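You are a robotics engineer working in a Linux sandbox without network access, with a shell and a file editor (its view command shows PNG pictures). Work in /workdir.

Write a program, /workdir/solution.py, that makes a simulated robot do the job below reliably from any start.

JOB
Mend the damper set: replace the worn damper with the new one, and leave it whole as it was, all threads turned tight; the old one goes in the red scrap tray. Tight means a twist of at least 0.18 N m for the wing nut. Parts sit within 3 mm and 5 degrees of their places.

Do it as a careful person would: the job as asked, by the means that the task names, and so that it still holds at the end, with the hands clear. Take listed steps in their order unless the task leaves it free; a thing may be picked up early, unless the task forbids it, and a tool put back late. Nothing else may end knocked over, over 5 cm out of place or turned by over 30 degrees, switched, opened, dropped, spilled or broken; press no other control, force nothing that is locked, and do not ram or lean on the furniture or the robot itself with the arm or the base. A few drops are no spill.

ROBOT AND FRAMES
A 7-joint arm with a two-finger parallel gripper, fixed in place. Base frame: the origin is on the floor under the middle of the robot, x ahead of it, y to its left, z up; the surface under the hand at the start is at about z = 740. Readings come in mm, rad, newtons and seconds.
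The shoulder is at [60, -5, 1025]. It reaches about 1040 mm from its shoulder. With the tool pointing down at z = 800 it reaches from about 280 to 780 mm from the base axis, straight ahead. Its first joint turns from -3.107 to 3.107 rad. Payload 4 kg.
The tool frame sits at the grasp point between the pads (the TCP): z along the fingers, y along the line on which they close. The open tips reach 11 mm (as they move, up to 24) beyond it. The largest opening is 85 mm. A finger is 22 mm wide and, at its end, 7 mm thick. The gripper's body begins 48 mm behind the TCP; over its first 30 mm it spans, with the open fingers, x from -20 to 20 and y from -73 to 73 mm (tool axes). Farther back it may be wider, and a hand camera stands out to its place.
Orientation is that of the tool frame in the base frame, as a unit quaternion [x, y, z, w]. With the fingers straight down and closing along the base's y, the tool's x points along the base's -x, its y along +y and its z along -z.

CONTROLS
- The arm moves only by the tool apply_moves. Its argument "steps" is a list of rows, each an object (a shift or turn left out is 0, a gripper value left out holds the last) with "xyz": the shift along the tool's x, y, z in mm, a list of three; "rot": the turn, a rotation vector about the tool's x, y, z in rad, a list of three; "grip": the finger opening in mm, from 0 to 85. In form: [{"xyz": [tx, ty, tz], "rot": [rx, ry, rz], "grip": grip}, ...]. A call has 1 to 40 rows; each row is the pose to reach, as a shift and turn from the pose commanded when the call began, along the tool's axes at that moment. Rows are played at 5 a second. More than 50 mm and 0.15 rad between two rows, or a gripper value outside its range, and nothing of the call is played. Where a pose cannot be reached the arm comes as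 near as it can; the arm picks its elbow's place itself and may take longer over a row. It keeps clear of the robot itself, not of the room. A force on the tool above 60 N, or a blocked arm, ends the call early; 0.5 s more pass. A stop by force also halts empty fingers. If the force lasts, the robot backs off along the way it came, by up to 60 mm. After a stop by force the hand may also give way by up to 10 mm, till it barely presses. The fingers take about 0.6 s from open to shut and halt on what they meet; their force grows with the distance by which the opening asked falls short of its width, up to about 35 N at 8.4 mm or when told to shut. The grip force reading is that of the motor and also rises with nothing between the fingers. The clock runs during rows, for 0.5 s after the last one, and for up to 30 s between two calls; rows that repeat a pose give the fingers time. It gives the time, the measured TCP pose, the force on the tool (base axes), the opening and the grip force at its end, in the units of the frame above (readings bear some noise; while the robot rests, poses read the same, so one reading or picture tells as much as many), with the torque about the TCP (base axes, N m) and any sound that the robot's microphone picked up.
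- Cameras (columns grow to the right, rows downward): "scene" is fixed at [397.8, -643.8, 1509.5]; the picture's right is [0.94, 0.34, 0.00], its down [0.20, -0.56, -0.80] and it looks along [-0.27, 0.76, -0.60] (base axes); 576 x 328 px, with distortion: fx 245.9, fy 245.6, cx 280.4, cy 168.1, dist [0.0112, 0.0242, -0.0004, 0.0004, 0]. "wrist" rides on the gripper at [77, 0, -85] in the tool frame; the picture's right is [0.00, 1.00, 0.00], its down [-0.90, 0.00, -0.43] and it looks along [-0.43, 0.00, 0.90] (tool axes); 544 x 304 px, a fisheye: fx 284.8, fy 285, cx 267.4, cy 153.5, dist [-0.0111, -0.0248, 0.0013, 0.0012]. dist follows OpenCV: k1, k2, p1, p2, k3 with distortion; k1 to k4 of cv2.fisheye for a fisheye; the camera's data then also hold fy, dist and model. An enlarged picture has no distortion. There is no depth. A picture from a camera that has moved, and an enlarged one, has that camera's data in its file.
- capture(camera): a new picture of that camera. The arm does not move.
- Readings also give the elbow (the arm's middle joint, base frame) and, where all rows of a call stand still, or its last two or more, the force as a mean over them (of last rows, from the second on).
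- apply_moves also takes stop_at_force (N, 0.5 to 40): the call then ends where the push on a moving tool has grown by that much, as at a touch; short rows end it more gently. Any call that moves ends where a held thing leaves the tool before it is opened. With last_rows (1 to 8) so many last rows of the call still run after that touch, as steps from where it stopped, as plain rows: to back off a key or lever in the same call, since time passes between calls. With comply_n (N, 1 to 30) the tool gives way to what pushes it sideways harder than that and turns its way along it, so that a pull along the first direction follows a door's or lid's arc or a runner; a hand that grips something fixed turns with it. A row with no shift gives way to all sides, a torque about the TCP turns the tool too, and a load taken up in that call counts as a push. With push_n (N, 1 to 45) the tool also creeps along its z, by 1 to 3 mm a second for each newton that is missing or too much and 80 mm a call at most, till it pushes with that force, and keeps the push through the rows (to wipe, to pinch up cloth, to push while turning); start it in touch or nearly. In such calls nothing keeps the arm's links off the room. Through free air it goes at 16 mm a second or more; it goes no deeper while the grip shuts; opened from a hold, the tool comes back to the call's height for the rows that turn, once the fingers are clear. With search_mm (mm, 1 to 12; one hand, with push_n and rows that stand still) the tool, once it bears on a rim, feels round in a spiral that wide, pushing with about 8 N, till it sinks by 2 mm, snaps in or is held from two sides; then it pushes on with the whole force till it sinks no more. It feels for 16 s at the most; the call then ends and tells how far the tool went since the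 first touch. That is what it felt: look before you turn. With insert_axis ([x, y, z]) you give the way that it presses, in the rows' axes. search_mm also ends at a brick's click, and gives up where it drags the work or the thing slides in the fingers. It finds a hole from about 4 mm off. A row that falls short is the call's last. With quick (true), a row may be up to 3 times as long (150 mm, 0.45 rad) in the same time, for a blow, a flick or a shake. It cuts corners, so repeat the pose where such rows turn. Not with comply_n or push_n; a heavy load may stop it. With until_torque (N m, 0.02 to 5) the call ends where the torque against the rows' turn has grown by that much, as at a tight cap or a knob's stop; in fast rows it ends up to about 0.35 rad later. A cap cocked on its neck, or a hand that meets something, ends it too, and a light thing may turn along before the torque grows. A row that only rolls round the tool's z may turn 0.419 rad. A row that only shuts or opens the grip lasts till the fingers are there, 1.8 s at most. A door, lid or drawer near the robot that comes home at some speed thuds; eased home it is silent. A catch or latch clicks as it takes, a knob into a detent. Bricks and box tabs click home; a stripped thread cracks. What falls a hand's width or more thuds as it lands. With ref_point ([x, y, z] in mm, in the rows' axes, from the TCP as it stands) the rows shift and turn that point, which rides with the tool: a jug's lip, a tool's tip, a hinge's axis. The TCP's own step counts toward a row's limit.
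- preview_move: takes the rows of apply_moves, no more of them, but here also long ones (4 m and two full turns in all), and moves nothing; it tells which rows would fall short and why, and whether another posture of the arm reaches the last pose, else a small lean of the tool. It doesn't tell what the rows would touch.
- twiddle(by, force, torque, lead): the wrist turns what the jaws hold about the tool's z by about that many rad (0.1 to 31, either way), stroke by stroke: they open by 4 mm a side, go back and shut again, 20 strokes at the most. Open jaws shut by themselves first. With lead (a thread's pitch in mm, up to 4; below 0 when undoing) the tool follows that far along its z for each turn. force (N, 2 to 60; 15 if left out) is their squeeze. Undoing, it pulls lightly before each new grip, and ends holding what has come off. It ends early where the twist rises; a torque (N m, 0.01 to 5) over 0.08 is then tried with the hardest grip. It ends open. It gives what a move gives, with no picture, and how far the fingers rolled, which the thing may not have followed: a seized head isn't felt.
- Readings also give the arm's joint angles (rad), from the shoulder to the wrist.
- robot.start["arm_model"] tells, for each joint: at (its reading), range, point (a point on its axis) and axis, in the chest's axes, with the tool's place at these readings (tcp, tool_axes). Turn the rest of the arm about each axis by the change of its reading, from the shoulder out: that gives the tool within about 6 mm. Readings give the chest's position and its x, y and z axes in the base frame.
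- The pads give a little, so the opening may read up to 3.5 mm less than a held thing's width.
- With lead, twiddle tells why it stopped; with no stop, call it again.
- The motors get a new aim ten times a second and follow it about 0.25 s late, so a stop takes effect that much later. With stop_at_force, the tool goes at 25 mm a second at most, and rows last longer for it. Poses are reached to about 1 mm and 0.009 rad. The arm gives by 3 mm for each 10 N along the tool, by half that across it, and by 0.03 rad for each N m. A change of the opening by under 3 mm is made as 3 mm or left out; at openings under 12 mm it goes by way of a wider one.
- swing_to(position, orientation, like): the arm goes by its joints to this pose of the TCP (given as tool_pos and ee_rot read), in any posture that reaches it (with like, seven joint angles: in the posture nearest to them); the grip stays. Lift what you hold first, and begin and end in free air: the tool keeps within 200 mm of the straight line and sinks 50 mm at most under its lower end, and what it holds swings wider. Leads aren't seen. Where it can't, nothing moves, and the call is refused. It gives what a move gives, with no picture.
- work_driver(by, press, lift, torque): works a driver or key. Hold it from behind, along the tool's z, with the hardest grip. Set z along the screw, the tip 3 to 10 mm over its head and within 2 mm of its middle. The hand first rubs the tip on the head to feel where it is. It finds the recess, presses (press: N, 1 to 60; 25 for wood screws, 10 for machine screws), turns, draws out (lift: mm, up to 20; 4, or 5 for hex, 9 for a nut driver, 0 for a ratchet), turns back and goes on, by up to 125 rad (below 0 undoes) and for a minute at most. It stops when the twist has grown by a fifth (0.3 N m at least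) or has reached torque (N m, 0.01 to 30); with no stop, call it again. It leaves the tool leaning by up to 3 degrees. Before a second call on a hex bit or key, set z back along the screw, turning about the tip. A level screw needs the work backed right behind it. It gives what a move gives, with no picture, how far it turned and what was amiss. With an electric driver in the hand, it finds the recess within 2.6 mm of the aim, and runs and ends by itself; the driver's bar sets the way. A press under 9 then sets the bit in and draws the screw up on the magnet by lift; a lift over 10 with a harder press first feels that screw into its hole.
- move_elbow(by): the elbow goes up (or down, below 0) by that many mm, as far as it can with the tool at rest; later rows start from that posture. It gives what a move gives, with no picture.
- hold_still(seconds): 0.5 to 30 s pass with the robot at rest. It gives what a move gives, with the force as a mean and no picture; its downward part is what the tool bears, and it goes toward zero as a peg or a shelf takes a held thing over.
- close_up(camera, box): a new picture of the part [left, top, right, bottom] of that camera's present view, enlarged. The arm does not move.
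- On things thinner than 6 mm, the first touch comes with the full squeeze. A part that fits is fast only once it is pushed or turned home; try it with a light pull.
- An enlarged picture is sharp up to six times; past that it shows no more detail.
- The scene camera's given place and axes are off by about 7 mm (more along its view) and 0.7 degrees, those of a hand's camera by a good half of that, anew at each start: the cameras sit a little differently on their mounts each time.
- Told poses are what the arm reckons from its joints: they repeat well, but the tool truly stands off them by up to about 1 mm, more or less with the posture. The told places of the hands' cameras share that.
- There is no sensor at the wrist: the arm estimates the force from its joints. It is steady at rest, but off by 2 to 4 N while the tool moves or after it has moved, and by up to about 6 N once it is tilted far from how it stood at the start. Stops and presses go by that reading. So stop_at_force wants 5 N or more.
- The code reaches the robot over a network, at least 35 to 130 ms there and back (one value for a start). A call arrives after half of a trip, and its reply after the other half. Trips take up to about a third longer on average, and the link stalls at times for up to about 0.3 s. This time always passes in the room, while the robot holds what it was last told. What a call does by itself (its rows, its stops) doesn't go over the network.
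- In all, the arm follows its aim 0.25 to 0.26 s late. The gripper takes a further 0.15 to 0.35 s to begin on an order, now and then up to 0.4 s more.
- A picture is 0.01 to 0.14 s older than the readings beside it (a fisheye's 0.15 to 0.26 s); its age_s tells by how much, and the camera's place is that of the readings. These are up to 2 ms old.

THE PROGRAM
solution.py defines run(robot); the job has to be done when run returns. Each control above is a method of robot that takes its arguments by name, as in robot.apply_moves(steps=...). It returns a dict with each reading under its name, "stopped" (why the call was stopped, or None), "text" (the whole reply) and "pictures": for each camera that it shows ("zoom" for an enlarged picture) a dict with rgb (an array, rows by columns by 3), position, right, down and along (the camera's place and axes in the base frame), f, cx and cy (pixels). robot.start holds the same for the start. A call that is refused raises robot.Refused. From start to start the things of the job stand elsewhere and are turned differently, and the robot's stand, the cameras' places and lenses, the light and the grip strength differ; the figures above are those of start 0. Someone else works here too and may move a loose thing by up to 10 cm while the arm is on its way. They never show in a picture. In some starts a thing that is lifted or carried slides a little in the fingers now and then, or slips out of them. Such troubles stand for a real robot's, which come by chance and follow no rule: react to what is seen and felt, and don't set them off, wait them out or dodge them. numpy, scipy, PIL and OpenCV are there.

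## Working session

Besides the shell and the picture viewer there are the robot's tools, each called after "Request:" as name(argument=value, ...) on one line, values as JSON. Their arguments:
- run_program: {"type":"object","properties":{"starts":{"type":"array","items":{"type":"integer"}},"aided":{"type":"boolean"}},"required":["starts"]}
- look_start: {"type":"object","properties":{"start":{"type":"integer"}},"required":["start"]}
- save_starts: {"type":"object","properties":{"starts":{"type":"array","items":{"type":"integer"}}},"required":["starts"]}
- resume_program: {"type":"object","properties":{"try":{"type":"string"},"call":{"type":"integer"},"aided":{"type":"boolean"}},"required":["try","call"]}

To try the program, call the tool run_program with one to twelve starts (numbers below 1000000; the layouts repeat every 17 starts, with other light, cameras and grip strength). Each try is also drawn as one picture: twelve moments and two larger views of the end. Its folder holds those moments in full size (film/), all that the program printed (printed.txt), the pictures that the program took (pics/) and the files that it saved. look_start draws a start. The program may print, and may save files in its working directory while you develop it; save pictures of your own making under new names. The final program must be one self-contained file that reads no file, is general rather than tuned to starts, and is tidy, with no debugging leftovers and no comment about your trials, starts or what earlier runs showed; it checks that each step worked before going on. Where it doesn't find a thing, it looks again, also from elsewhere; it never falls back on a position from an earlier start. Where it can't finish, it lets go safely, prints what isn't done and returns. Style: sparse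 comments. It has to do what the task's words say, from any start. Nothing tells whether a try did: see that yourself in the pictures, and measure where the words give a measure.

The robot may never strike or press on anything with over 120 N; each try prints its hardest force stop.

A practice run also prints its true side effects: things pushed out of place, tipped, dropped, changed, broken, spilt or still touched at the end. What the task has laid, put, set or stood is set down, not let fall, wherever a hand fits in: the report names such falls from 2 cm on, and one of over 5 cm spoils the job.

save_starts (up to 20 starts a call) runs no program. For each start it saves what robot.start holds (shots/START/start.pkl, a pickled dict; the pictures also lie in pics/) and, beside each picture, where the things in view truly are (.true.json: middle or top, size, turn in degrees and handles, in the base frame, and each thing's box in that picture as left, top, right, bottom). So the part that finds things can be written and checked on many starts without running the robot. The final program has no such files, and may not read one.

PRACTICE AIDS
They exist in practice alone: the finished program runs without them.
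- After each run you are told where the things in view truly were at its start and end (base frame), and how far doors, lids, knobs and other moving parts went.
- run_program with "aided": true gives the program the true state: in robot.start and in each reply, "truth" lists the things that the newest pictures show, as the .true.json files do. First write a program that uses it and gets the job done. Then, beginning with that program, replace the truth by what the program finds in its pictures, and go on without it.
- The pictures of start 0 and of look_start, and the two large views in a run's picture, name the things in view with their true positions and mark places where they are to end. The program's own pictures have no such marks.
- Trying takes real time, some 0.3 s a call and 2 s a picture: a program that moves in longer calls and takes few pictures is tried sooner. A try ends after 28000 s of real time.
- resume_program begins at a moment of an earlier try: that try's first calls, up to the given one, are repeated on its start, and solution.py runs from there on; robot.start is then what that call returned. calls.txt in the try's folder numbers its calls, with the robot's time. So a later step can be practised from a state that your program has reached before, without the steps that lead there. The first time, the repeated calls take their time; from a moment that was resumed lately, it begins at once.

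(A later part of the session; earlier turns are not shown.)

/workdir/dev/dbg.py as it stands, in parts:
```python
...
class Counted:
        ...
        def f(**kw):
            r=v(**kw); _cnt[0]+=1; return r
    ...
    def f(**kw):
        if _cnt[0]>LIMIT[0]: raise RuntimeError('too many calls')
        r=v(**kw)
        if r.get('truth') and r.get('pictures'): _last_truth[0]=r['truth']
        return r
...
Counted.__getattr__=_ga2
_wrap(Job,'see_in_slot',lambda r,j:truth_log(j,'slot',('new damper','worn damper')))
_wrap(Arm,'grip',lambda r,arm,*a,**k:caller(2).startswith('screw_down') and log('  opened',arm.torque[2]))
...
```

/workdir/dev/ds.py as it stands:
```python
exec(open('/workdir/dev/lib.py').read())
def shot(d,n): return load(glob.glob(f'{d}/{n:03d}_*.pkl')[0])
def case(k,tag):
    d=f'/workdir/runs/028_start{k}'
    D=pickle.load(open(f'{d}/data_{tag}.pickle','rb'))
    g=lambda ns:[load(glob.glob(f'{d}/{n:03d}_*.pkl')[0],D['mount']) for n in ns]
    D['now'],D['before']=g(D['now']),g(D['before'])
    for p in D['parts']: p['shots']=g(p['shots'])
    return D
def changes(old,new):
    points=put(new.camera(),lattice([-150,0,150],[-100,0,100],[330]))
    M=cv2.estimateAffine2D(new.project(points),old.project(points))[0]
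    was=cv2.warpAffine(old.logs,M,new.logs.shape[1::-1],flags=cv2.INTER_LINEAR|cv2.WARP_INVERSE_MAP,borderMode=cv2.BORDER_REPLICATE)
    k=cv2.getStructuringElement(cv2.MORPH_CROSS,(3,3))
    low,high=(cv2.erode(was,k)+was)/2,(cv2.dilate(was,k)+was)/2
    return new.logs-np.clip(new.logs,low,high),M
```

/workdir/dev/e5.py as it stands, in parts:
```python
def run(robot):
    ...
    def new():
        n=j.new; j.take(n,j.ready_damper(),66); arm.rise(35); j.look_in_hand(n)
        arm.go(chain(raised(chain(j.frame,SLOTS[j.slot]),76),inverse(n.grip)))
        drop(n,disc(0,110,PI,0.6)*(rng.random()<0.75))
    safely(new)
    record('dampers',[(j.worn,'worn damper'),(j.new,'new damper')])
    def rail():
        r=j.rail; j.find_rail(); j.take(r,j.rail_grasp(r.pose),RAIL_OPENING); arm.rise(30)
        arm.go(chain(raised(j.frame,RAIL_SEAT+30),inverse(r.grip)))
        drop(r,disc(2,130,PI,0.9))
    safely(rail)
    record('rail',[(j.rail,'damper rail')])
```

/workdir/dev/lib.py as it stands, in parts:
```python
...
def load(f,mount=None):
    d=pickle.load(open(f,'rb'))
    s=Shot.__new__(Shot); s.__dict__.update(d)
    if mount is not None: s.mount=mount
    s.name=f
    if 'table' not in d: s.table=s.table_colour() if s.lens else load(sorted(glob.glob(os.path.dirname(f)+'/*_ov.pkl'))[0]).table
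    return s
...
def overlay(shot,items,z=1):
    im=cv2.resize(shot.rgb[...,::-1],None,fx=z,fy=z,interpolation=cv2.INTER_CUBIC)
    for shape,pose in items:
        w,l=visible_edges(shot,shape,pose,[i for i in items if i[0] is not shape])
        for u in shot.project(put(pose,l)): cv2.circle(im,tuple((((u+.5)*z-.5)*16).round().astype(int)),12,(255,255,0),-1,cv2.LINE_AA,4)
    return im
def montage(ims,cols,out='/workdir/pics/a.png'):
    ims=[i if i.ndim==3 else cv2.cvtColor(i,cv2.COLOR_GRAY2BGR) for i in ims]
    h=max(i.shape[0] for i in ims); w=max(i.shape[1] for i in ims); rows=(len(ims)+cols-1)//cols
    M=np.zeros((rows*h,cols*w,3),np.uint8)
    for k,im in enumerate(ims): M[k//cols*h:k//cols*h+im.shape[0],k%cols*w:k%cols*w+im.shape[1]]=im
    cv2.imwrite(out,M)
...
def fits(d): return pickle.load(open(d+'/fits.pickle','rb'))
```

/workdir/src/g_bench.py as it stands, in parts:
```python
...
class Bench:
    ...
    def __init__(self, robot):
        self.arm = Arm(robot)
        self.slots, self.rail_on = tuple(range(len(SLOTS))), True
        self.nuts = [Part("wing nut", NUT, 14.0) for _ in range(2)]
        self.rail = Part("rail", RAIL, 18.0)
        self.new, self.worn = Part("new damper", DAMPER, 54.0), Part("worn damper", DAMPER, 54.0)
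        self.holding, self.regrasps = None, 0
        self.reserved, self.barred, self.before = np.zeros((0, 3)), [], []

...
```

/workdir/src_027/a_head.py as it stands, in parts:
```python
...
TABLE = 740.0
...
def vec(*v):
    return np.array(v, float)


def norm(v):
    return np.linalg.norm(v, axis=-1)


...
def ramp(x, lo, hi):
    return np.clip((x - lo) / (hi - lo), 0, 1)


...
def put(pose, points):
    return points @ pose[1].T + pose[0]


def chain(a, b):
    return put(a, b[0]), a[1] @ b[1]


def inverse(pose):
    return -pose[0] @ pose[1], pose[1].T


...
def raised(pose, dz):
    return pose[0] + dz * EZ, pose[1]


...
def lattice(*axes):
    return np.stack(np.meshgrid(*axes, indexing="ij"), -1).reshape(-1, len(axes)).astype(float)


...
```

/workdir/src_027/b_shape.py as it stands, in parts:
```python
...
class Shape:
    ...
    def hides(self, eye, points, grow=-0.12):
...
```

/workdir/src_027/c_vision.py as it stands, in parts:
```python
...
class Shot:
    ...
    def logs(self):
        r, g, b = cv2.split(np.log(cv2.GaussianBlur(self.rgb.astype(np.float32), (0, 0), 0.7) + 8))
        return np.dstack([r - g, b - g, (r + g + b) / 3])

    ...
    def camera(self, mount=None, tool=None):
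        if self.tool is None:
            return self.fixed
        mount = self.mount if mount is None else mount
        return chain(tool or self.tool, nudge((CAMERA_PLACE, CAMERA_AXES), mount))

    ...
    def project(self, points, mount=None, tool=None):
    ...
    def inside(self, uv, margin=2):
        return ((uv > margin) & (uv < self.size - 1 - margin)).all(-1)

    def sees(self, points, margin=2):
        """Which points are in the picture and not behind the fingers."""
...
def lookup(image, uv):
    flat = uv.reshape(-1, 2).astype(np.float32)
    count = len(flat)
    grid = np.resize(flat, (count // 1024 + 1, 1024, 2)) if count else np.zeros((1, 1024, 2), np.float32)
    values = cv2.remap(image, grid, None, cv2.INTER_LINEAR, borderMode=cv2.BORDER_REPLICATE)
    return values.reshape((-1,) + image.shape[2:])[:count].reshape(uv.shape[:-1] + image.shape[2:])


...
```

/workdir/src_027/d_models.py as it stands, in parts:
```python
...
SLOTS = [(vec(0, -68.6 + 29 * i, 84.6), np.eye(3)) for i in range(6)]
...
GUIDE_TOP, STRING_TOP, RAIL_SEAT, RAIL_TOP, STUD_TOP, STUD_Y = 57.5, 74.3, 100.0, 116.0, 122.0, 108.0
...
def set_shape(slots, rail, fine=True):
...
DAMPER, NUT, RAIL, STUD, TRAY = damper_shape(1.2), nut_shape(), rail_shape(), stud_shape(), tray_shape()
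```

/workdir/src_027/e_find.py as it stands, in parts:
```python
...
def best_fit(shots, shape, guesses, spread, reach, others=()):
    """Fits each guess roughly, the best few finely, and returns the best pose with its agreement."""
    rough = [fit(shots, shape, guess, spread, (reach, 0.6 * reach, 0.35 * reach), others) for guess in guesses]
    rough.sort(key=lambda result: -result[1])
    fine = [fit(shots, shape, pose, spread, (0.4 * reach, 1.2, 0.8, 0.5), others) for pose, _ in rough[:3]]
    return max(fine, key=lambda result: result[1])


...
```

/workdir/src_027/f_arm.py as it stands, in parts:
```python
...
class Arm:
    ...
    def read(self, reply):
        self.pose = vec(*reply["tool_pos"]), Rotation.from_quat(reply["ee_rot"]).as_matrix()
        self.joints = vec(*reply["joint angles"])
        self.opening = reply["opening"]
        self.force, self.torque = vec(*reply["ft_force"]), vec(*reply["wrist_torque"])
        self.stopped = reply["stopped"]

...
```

View /workdir/pics/a.png

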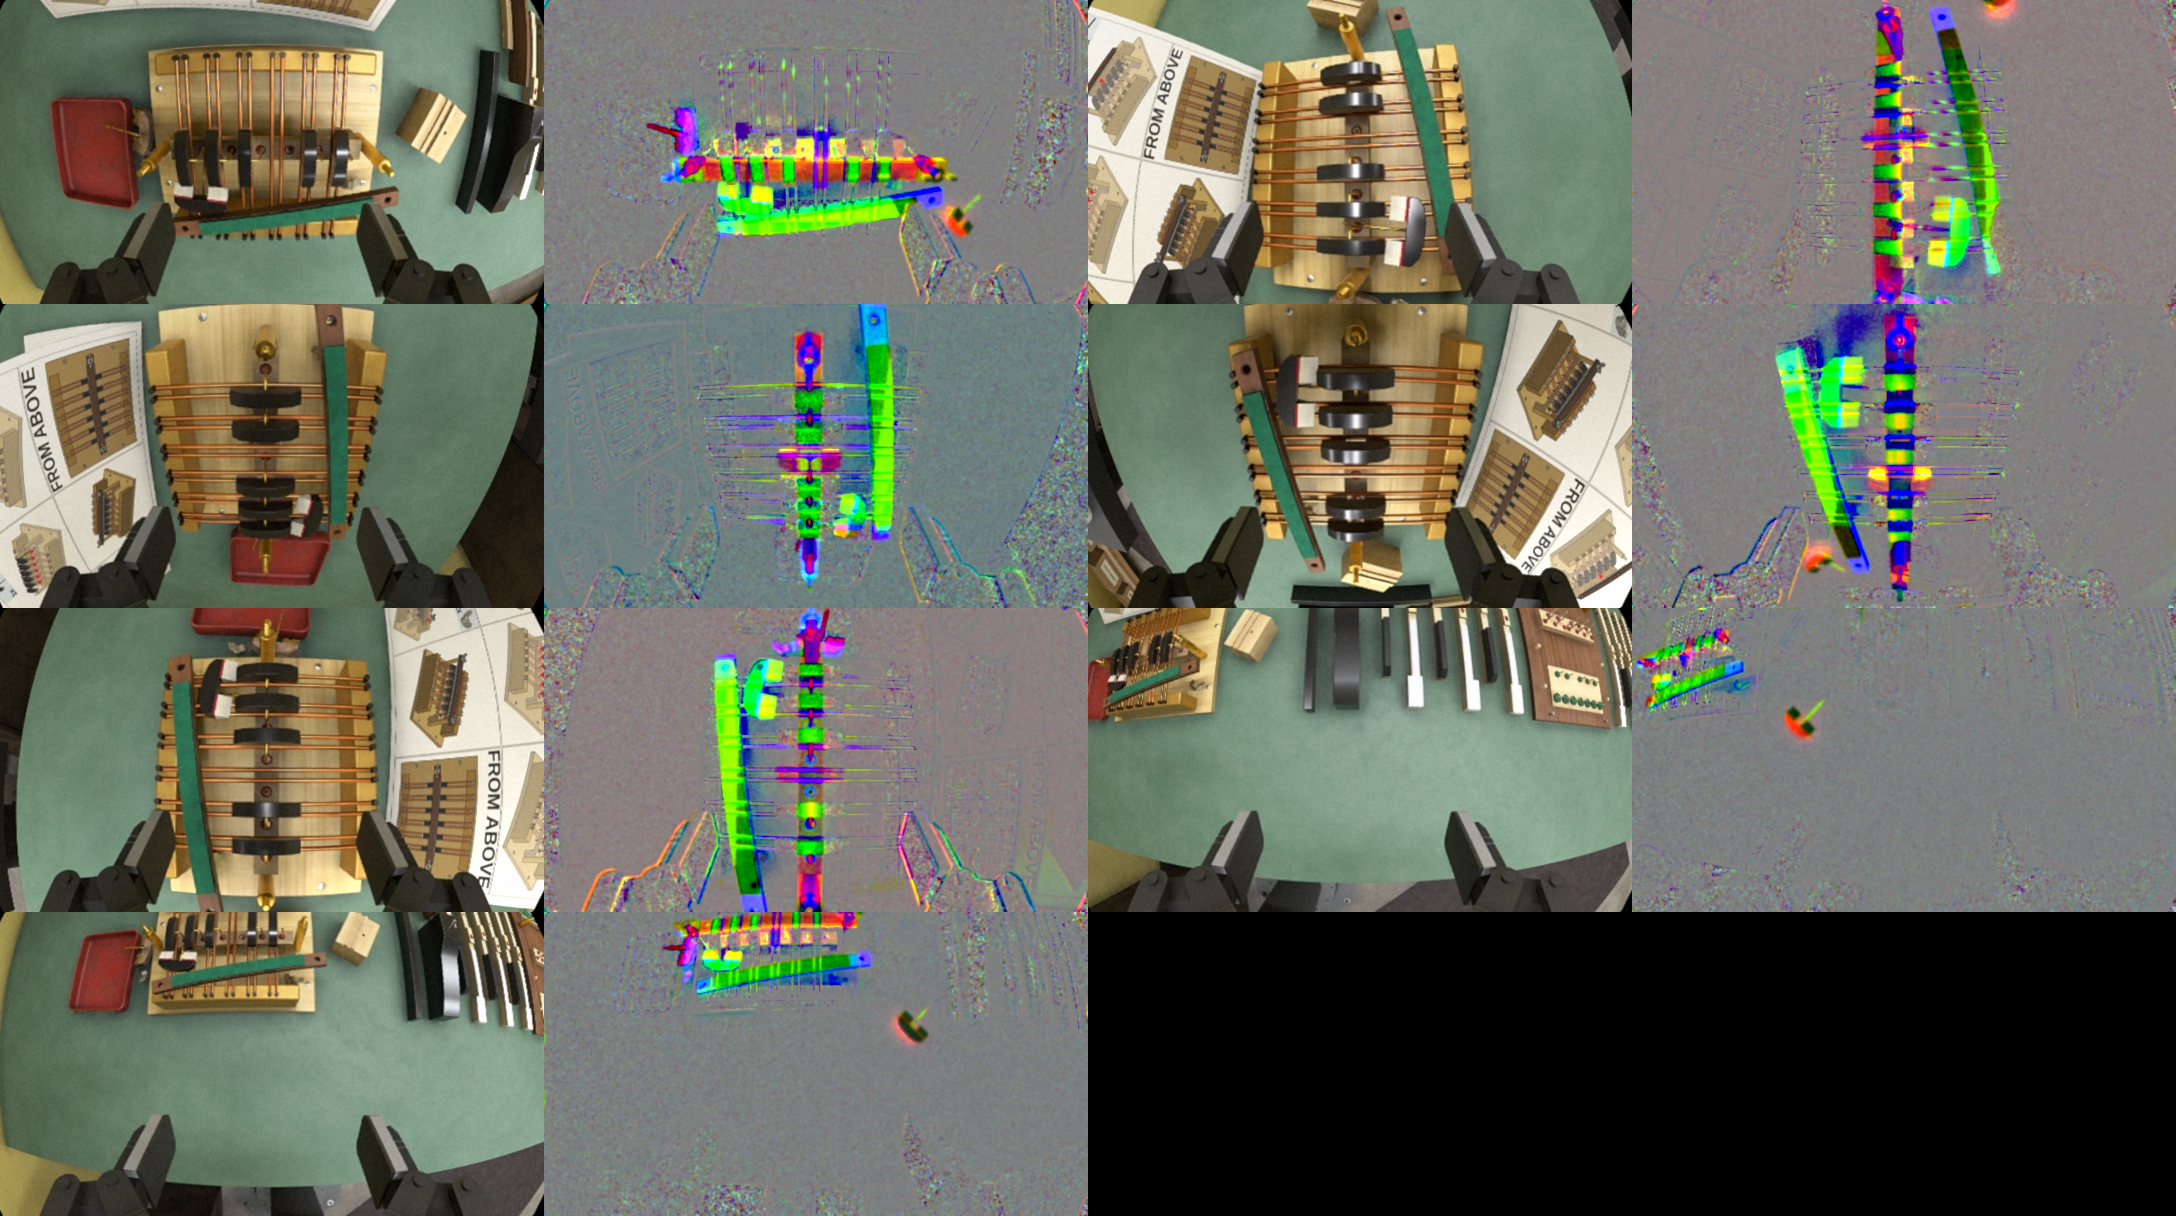

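```bash
cd /workdir && cat >> src/e_find.py <<'E'
def changes(old, new, known):
    """How surely each pixel differs between two pictures from one place; NaN where a known thing came or went."""
    points = put(new.camera(), lattice([-150, 0, 150], [-100, 0, 100], [330]))
    shift = cv2.estimateAffine2D(old.project(points), new.project(points))[0]
    was = cv2.warpAffine(old.logs, shift, new.logs.shape[1::-1], borderMode=cv2.BORDER_REPLICATE)
    now = new.logs - np.median(new.logs - was, (0, 1))
    step = now - np.clip(now, (cv2.erode(was, None) + was) / 2, (cv2.dilate(was, None) + was) / 2)
    sure = np.float32(ramp(norm(cv2.medianBlur(step, 3) * [1, 0.8, 0.22]), 0.035, 0.1))
    mask = np.zeros(sure.shape, np.uint8)
    for shape, pose in known:
        uv = new.project(put(pose, shape.points))
        if new.inside(uv).any():
            cv2.fillConvexPoly(mask, cv2.convexHull(np.int32(uv[new.inside(uv, -30)] + 0.5)), 1)
    return np.where(cv2.dilate(mask, None, iterations=2), np.float32(np.nan), sure)


def presence(views, points, blocker):
    """How surely something new stands at each point, by the (shot, changes) that have it in sight."""
    votes = np.array([np.where(shot.inside(uv := shot.project(points)), lookup(image, uv), np.nan) for shot, image in views])
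    likely = np.nansum(votes, 0) > 0.8
    back = inverse(blocker[1])
    for row, (shot, _) in zip(votes, views):
        hidden = ~shot.sees(points[likely]) | blocker[0].hides(put(back, shot.eye), put(back, points[likely]))
        row[likely] = np.where(hidden, np.nan, row[likely])
    return np.nansum(votes, 0) / (np.isfinite(votes).sum(0) + 0.6) * likely


def likely_poses(shape, sense, centre, count):
    """Poses near a centre in which the shape fills what is new and little else, the best first."""
    rng, middle = np.random.default_rng(0), shape.corners.mean(0)
    radius = norm(shape.corners - middle).max()
    cell, half = 1.2 + radius / 50, 1.4 * radius + 22
    axes = [np.arange(c - half, c + half, cell) for c in centre[:2]] + [np.arange(TABLE, TABLE + 170, cell)]
    cells = lattice(*axes)
    volume = sense(cells)
    samples = rng.uniform(shape.corners.min(0) - 7, shape.corners.max(0) + 7, (20000, 3))
    gap = shape.gap(samples)
    body, shell = samples[gap < 0][:90] - middle, samples[(gap > 3.5) & (gap < 7)][:90] - middle
    body = np.vstack([body, shape.points[rng.choice(len(shape.points), 30)] - middle])
    grid = np.pad(volume.reshape([len(axis) for axis in axes]), 1)

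    def merit(p, turned):
        points = p[:, None] + np.vstack([body, shell]) @ turned.inv().as_matrix()
        values = grid[tuple(np.int32(np.clip((points - cells[0]) / cell + 1.5, 0, np.array(grid.shape) - 1)).T)]
        return values[:len(body)].mean(0) - 0.6 * values[len(body):].mean(0)

    odds = volume ** 6 * np.exp(-(norm((cells - centre)[:, :2]) / (radius + 5)) ** 2) + 1e-12
    p, turned = cells[rng.choice(len(cells), 1500, p=odds / odds.sum())], Rotation.random(1500, random_state=1)
    best = merit(p, turned)
    for size in np.geomspace(1, 0.1, 120):
        steps = size * rng.normal(size=(2, len(p), 3)) * rng.random((2, len(p), 1))
        q, tried = p + 0.4 * radius * steps[0], Rotation.from_rotvec(0.5 * steps[1]) * turned
        better = (score := merit(q, tried)) > best
        p[better], turned[better], best[better] = q[better], tried[better], score[better]
    kept = []
    for i in np.argsort(-best):
        if len(kept) < count and all(norm(p[i] - p[k]) > 5 or (turned[i].inv() * turned[k]).magnitude() > 0.4 for k in kept):
            kept.append(i)
    return best[kept[0]], [(p[i] - turned[i].apply(middle), turned[i].as_matrix()) for i in kept]


E
cat >> dev/ds.py <<'E'
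del changes
exec(open('/workdir/src/e_find.py').read())
MID={'wing nut':(NUT,vec(0,0,9)),'damper rail':(RAIL,vec(0,0,8)),'worn damper':(DAMPER,vec(0,-4.35,-23.15)),'new damper':(DAMPER,vec(0,-4.35,-23.15))}
CASES=[(int(f.split('start')[1].split('/')[0]),f.split('data_')[1][:-7]) for f in sorted(glob.glob('/workdir/runs/028_*/data_*.pickle'))]
def known_of(k,tag,D):
    d=f'/workdir/runs/028_start{k}'; F=fits(d); fr=D['frame']
    known=[(NUT,f[4][0]) for f in F if f[1].startswith('best:see_nut')]
    md=[f[4][0] for f in F if f[1].startswith('best:measure_damper')]
    known+=[(DAMPER,md[0])]
    if tag=='nuts': known+=[(DAMPER,md[-1])]
    if tag!='nuts': known+=[(RAIL,raised(fr,RAIL_SEAT)),(DAMPER,chain(fr,SLOTS[2]))]
    if tag=='dampers': known+=[(RAIL,pickle.load(open(glob.glob(d+'/state_dampers*')[0],'rb'))['rail'][1]['pose'])]
    return known
def err(pose,name,t):
    return norm(put(pose,MID[name][1])-t['centre']), np.degrees(np.arccos(np.clip(pose[1][2,2],-1,1)))-t['tilt']
E
cat > /tmp/t.py <<'E'
exec(open('/workdir/dev/ds.py').read())
for k,tag in CASES[int(sys.argv[1])::2]:
    D=case(k,tag); known=known_of(k,tag,D); fr=D['frame']
    slots=tuple(range(6)) if tag=='nuts' else (0,1,3,4,5)
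    views=[(n,changes(o,n,known)) for o,n in zip(D['before'],D['now'])]
    blocker=(set_shape(slots,tag=='nuts',False),fr)
    sense=lambda pts:presence(views,pts,blocker)
    for p in D['parts']:
        shape=MID[p['name']][0]; t0=time.time()
        m,G=likely_poses(shape,sense,vec(*p['truth']['centre'])+[4,-4,0],40); t1=time.time()
        pose,s=best_fit(p['shots'],shape,G,(4,4,4,.25,.25,.25) if shape is not RAIL else (4,4,4,.1,.1,.1),5,[blocker])
        print(k,p['name'],f'merit {m:.2f} first',np.round(err(G[0],p['name'],p['truth'])),f'fit {s:.2f}',np.round(err(pose,p['name'],p['truth'])),f'{t1-t0:.0f}s {time.time()-t1:.0f}s',flush=True)
        pickle.dump((G,pose,s),open(f"/tmp/loc_{k}_{p['shots'][0].no}.pickle",'wb'))
E
export OMP_NUM_THREADS=1 OPENBLAS_NUM_THREADS=1; (timeout 570 python /tmp/t.py 0 > /tmp/o0.txt 2>&1 & timeout 570 python /tmp/t.py 1 > /tmp/o1.txt 2>&1; wait); cat /tmp/o0.txt /tmp/o1.txt | sort -k2,3 -s
```

```text
    pickle.dump((G,pose,s),open(f"/tmp/loc_{k}_{p['shots'][0].no}.pickle",'wb'))
                                                ^^^^^^^^^^^^^^^^
    pickle.dump((G,pose,s),open(f"/tmp/loc_{k}_{p['shots'][0].no}.pickle",'wb'))
                                                ^^^^^^^^^^^^^^^^
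  File "/tmp/t.py", line 13, in <module>
  File "/tmp/t.py", line 13, in <module>
AttributeError: 'Shot' object has no attribute 'no'
AttributeError: 'Shot' object has no attribute 'no'
Traceback (most recent call last):
Traceback (most recent call last):
0 wing nut merit 0.77 first [ 4. 37.] fit 0.68 [1. 1.] 4s 3s
0 worn damper merit 0.63 first [ 19. -40.] fit 0.66 [ 1. -0.] 7s 4s
```

```bash
cd /workdir && sed -i "s/{p\['shots'\]\[0\].no}/{os.path.basename(p['shots'][0].name)[:3]}/" /tmp/t.py; cp /tmp/t.py dev/loc.py; export OMP_NUM_THREADS=1 OPENBLAS_NUM_THREADS=1; (timeout 570 python /tmp/t.py 0 > /tmp/o0.txt 2>&1 & timeout 570 python /tmp/t.py 1 > /tmp/o1.txt 2>&1; wait); cat /tmp/o0.txt /tmp/o1.txt | sort -k2,3 -s
```

```text
0 damper rail merit 0.56 first [ 3. 94.] fit 0.86 [ 1. -0.] 8s 3s
11 damper rail merit 0.49 first [ 27. -95.] fit 0.43 [ 20. -87.] 7s 3s
13 damper rail merit 0.67 first [ 4. 74.] fit 0.92 [  1. 178.] 7s 3s
2 damper rail merit 0.71 first [ 5. 73.] fit 0.92 [1. 0.] 8s 3s
6 damper rail merit 0.58 first [ 8. 48.] fit 0.91 [1. 0.] 8s 2s
1 damper rail merit 0.57 first [   5. -129.] fit 0.64 [ 1. -0.] 7s 3s
12 damper rail merit 0.58 first [  7. 165.] fit 0.89 [  5. 180.] 6s 3s
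3 damper rail merit 0.59 first [   3. -151.] fit 0.71 [   4. -179.] 8s 3s
0 new damper merit 0.65 first [1. 2.] fit 0.80 [1. 1.] 11s 4s
11 new damper merit 0.65 first [ 2. -2.] fit 0.77 [ 2. -0.] 10s 4s
13 new damper merit 0.61 first [2. 2.] fit 0.64 [ 2. -1.] 12s 4s
2 new damper merit 0.61 first [ 2. -3.] fit 0.73 [ 2. -2.] 14s 4s
6 new damper merit 0.68 first [ 18. -26.] fit 0.67 [ 1. -1.] 10s 4s
1 new damper merit 0.54 first [ 47. -66.] fit 0.56 [110.   6.] 11s 3s
12 new damper merit 0.36 first [ 99. 152.] fit 0.48 [ 97. 137.] 5s 3s
3 new damper merit 0.62 first [124. -71.] fit 0.67 [ 2. -1.] 13s 4s
1 wing nut merit 0.40 first [21. 81.] fit 0.17 [19. 74.] 2s 3s
1 wing nut merit 0.74 first [ 5. 35.] fit 0.74 [0. 1.] 6s 3s
12 wing nut merit 0.72 first [ 6. 88.] fit 0.74 [1. 0.] 4s 3s
12 wing nut merit 0.72 first [ 1. 18.] fit 0.74 [1. 1.] 3s 3s
3 wing nut merit 0.75 first [ 1. 10.] fit 0.71 [1. 0.] 6s 3s
3 wing nut merit 0.67 first [ 4. 32.] fit 0.73 [1. 1.] 4s 3s
0 wing nut merit 0.77 first [ 4. 37.] fit 0.68 [1. 1.] 4s 3s
0 wing nut merit 0.72 first [ 2. 10.] fit 0.80 [1. 1.] 4s 3s
11 wing nut merit 0.72 first [4. 1.] fit 0.71 [1. 0.] 3s 3s
11 wing nut merit 0.72 first [6. 0.] fit 0.83 [1. 1.] 4s 3s
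13 wing nut merit 0.76 first [3. 4.] fit 0.75 [1. 0.] 3s 3s
13 wing nut merit 0.73 first [ 5. 95.] fit 0.79 [1. 0.] 3s 3s
15 wing nut merit 0.73 first [ 6. 52.] fit 0.54 [1. 1.] 3s 3s
15 wing nut merit 0.66 first [ 2. -4.] fit 0.69 [1. 1.] 8s 3s
2 wing nut merit 0.72 first [ 4. 10.] fit 0.74 [1. 0.] 3s 3s
2 wing nut merit 0.69 first [ 3. -4.] fit 0.90 [ 1. -0.] 4s 3s
6 wing nut merit 0.72 first [ 4. 10.] fit 0.77 [1. 1.] 4s 3s
6 wing nut merit 0.69 first [ 4. 12.] fit 0.81 [2. 0.] 3s 3s
0 worn damper merit 0.63 first [ 19. -40.] fit 0.66 [ 1. -0.] 6s 4s
11 worn damper merit 0.58 first [ 19. -19.] fit 0.69 [ 1. -0.] 6s 3s
13 worn damper merit 0.65 first [ 24. -23.] fit 0.54 [ 9. -1.] 6s 4s
2 worn damper merit 0.59 first [ 2. -2.] fit 0.66 [ 2. -1.] 11s 4s
6 worn damper merit 0.67 first [107. -19.] fit 0.70 [107. -22.] 8s 3s
1 worn damper merit 0.57 first [45. 39.] fit 0.29 [46. 23.] 13s 4s
12 worn damper merit 0.57 first [ 25. -35.] fit 0.28 [ 16. -13.] 4s 4s
3 worn damper merit 0.58 first [23. -6.] fit 0.45 [111.  14.] 7s 3s
```

```bash
cd /workdir && cat > dev/locv.py <<'E'
exec(open('/workdir/dev/ds.py').read())
ims=[]
for a in sys.argv[1:]:
    k,tag,i=a.split(','); D=case(int(k),tag); p=D['parts'][int(i)]
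    G,pose,s=pickle.load(open(f"/tmp/loc_{k}_{os.path.basename(p['shots'][0].name)[:3]}.pickle",'rb'))
    for sh in p['shots'][::2]:
        im=overlay(sh,[(MID[p['name']][0],pose)]); im=cv2.resize(im,(400,400),interpolation=cv2.INTER_AREA); cv2.putText(im,a,(5,20),0,0.7,(0,255,255),2); ims.append(im)
montage(ims,4)
E
python dev/locv.py 11,rail,0 1,dampers,0 12,dampers,0 13,dampers,0 3,dampers,0 12,dampers,1; python - <<'E'
exec(open('/workdir/dev/ds.py').read())
for k in (3,1,11):
  D=case(k,'rail'); p=D['parts'][0]
  for s in p['shots']+D['now'][:3]:
    r=(s.logs-s.table); m=r[...,0]<-0.15
    print(k,m.mean().round(3),np.median(r[m],0) if m.any() else 0,np.percentile(r[...,0][(s.green>0)&~m],[1,10,50,90,99]))
E
```

```text
3 0.022 [-0.6  -0.11 -0.55] [-0.04 -0.03 -0.    0.02  0.05]
3 0.022 [-0.6  -0.1  -0.53] [-0.04 -0.02  0.    0.02  0.06]
3 0.024 [-0.61 -0.11 -0.65] [-0.04 -0.03 -0.    0.03  0.05]
3 0.014 [-0.58 -0.1  -0.22] [-0.04 -0.02  0.    0.03  0.06]
3 0.022 [-0.58 -0.09 -0.16] [-0.04 -0.03 -0.01  0.02  0.04]
3 0.019 [-0.6  -0.11 -0.39] [-0.05 -0.04 -0.02  0.    0.03]
1 0.022 [-0.6  -0.1  -0.42] [-0.04 -0.03 -0.    0.02  0.05]
1 0.02 [-0.6  -0.1  -0.39] [-0.06 -0.02  0.    0.02  0.05]
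1 0.024 [-0.6  -0.11 -0.47] [-0.04 -0.02  0.    0.03  0.05]
1 0.009 [-0.58 -0.09 -0.2 ] [-0.04 -0.02  0.    0.03  0.05]
1 0.013 [-0.59 -0.09 -0.22] [-0.04 -0.02 -0.01  0.02  0.05]
1 0.018 [-0.6  -0.1  -0.29] [-0.04 -0.03 -0.01  0.01  0.03]
11 0.021 [-0.6  -0.15 -0.85] [-0.03 -0.01  0.    0.02  0.06]
11 0.015 [-0.59 -0.17 -0.88] [-0.03 -0.03 -0.01  0.01  0.03]
11 0.023 [-0.61 -0.18 -0.99] [-0.03 -0.02 -0.    0.02  0.05]
11 0.016 [-0.59 -0.17 -0.77] [-0.03 -0.02 -0.    0.02  0.05]
11 0.022 [-0.58 -0.13 -0.6 ] [-0.04 -0.03 -0.01  0.02  0.04]
11 0.008 [-0.57 -0.17 -0.79] [-0.04 -0.03 -0.02  0.    0.03]
```

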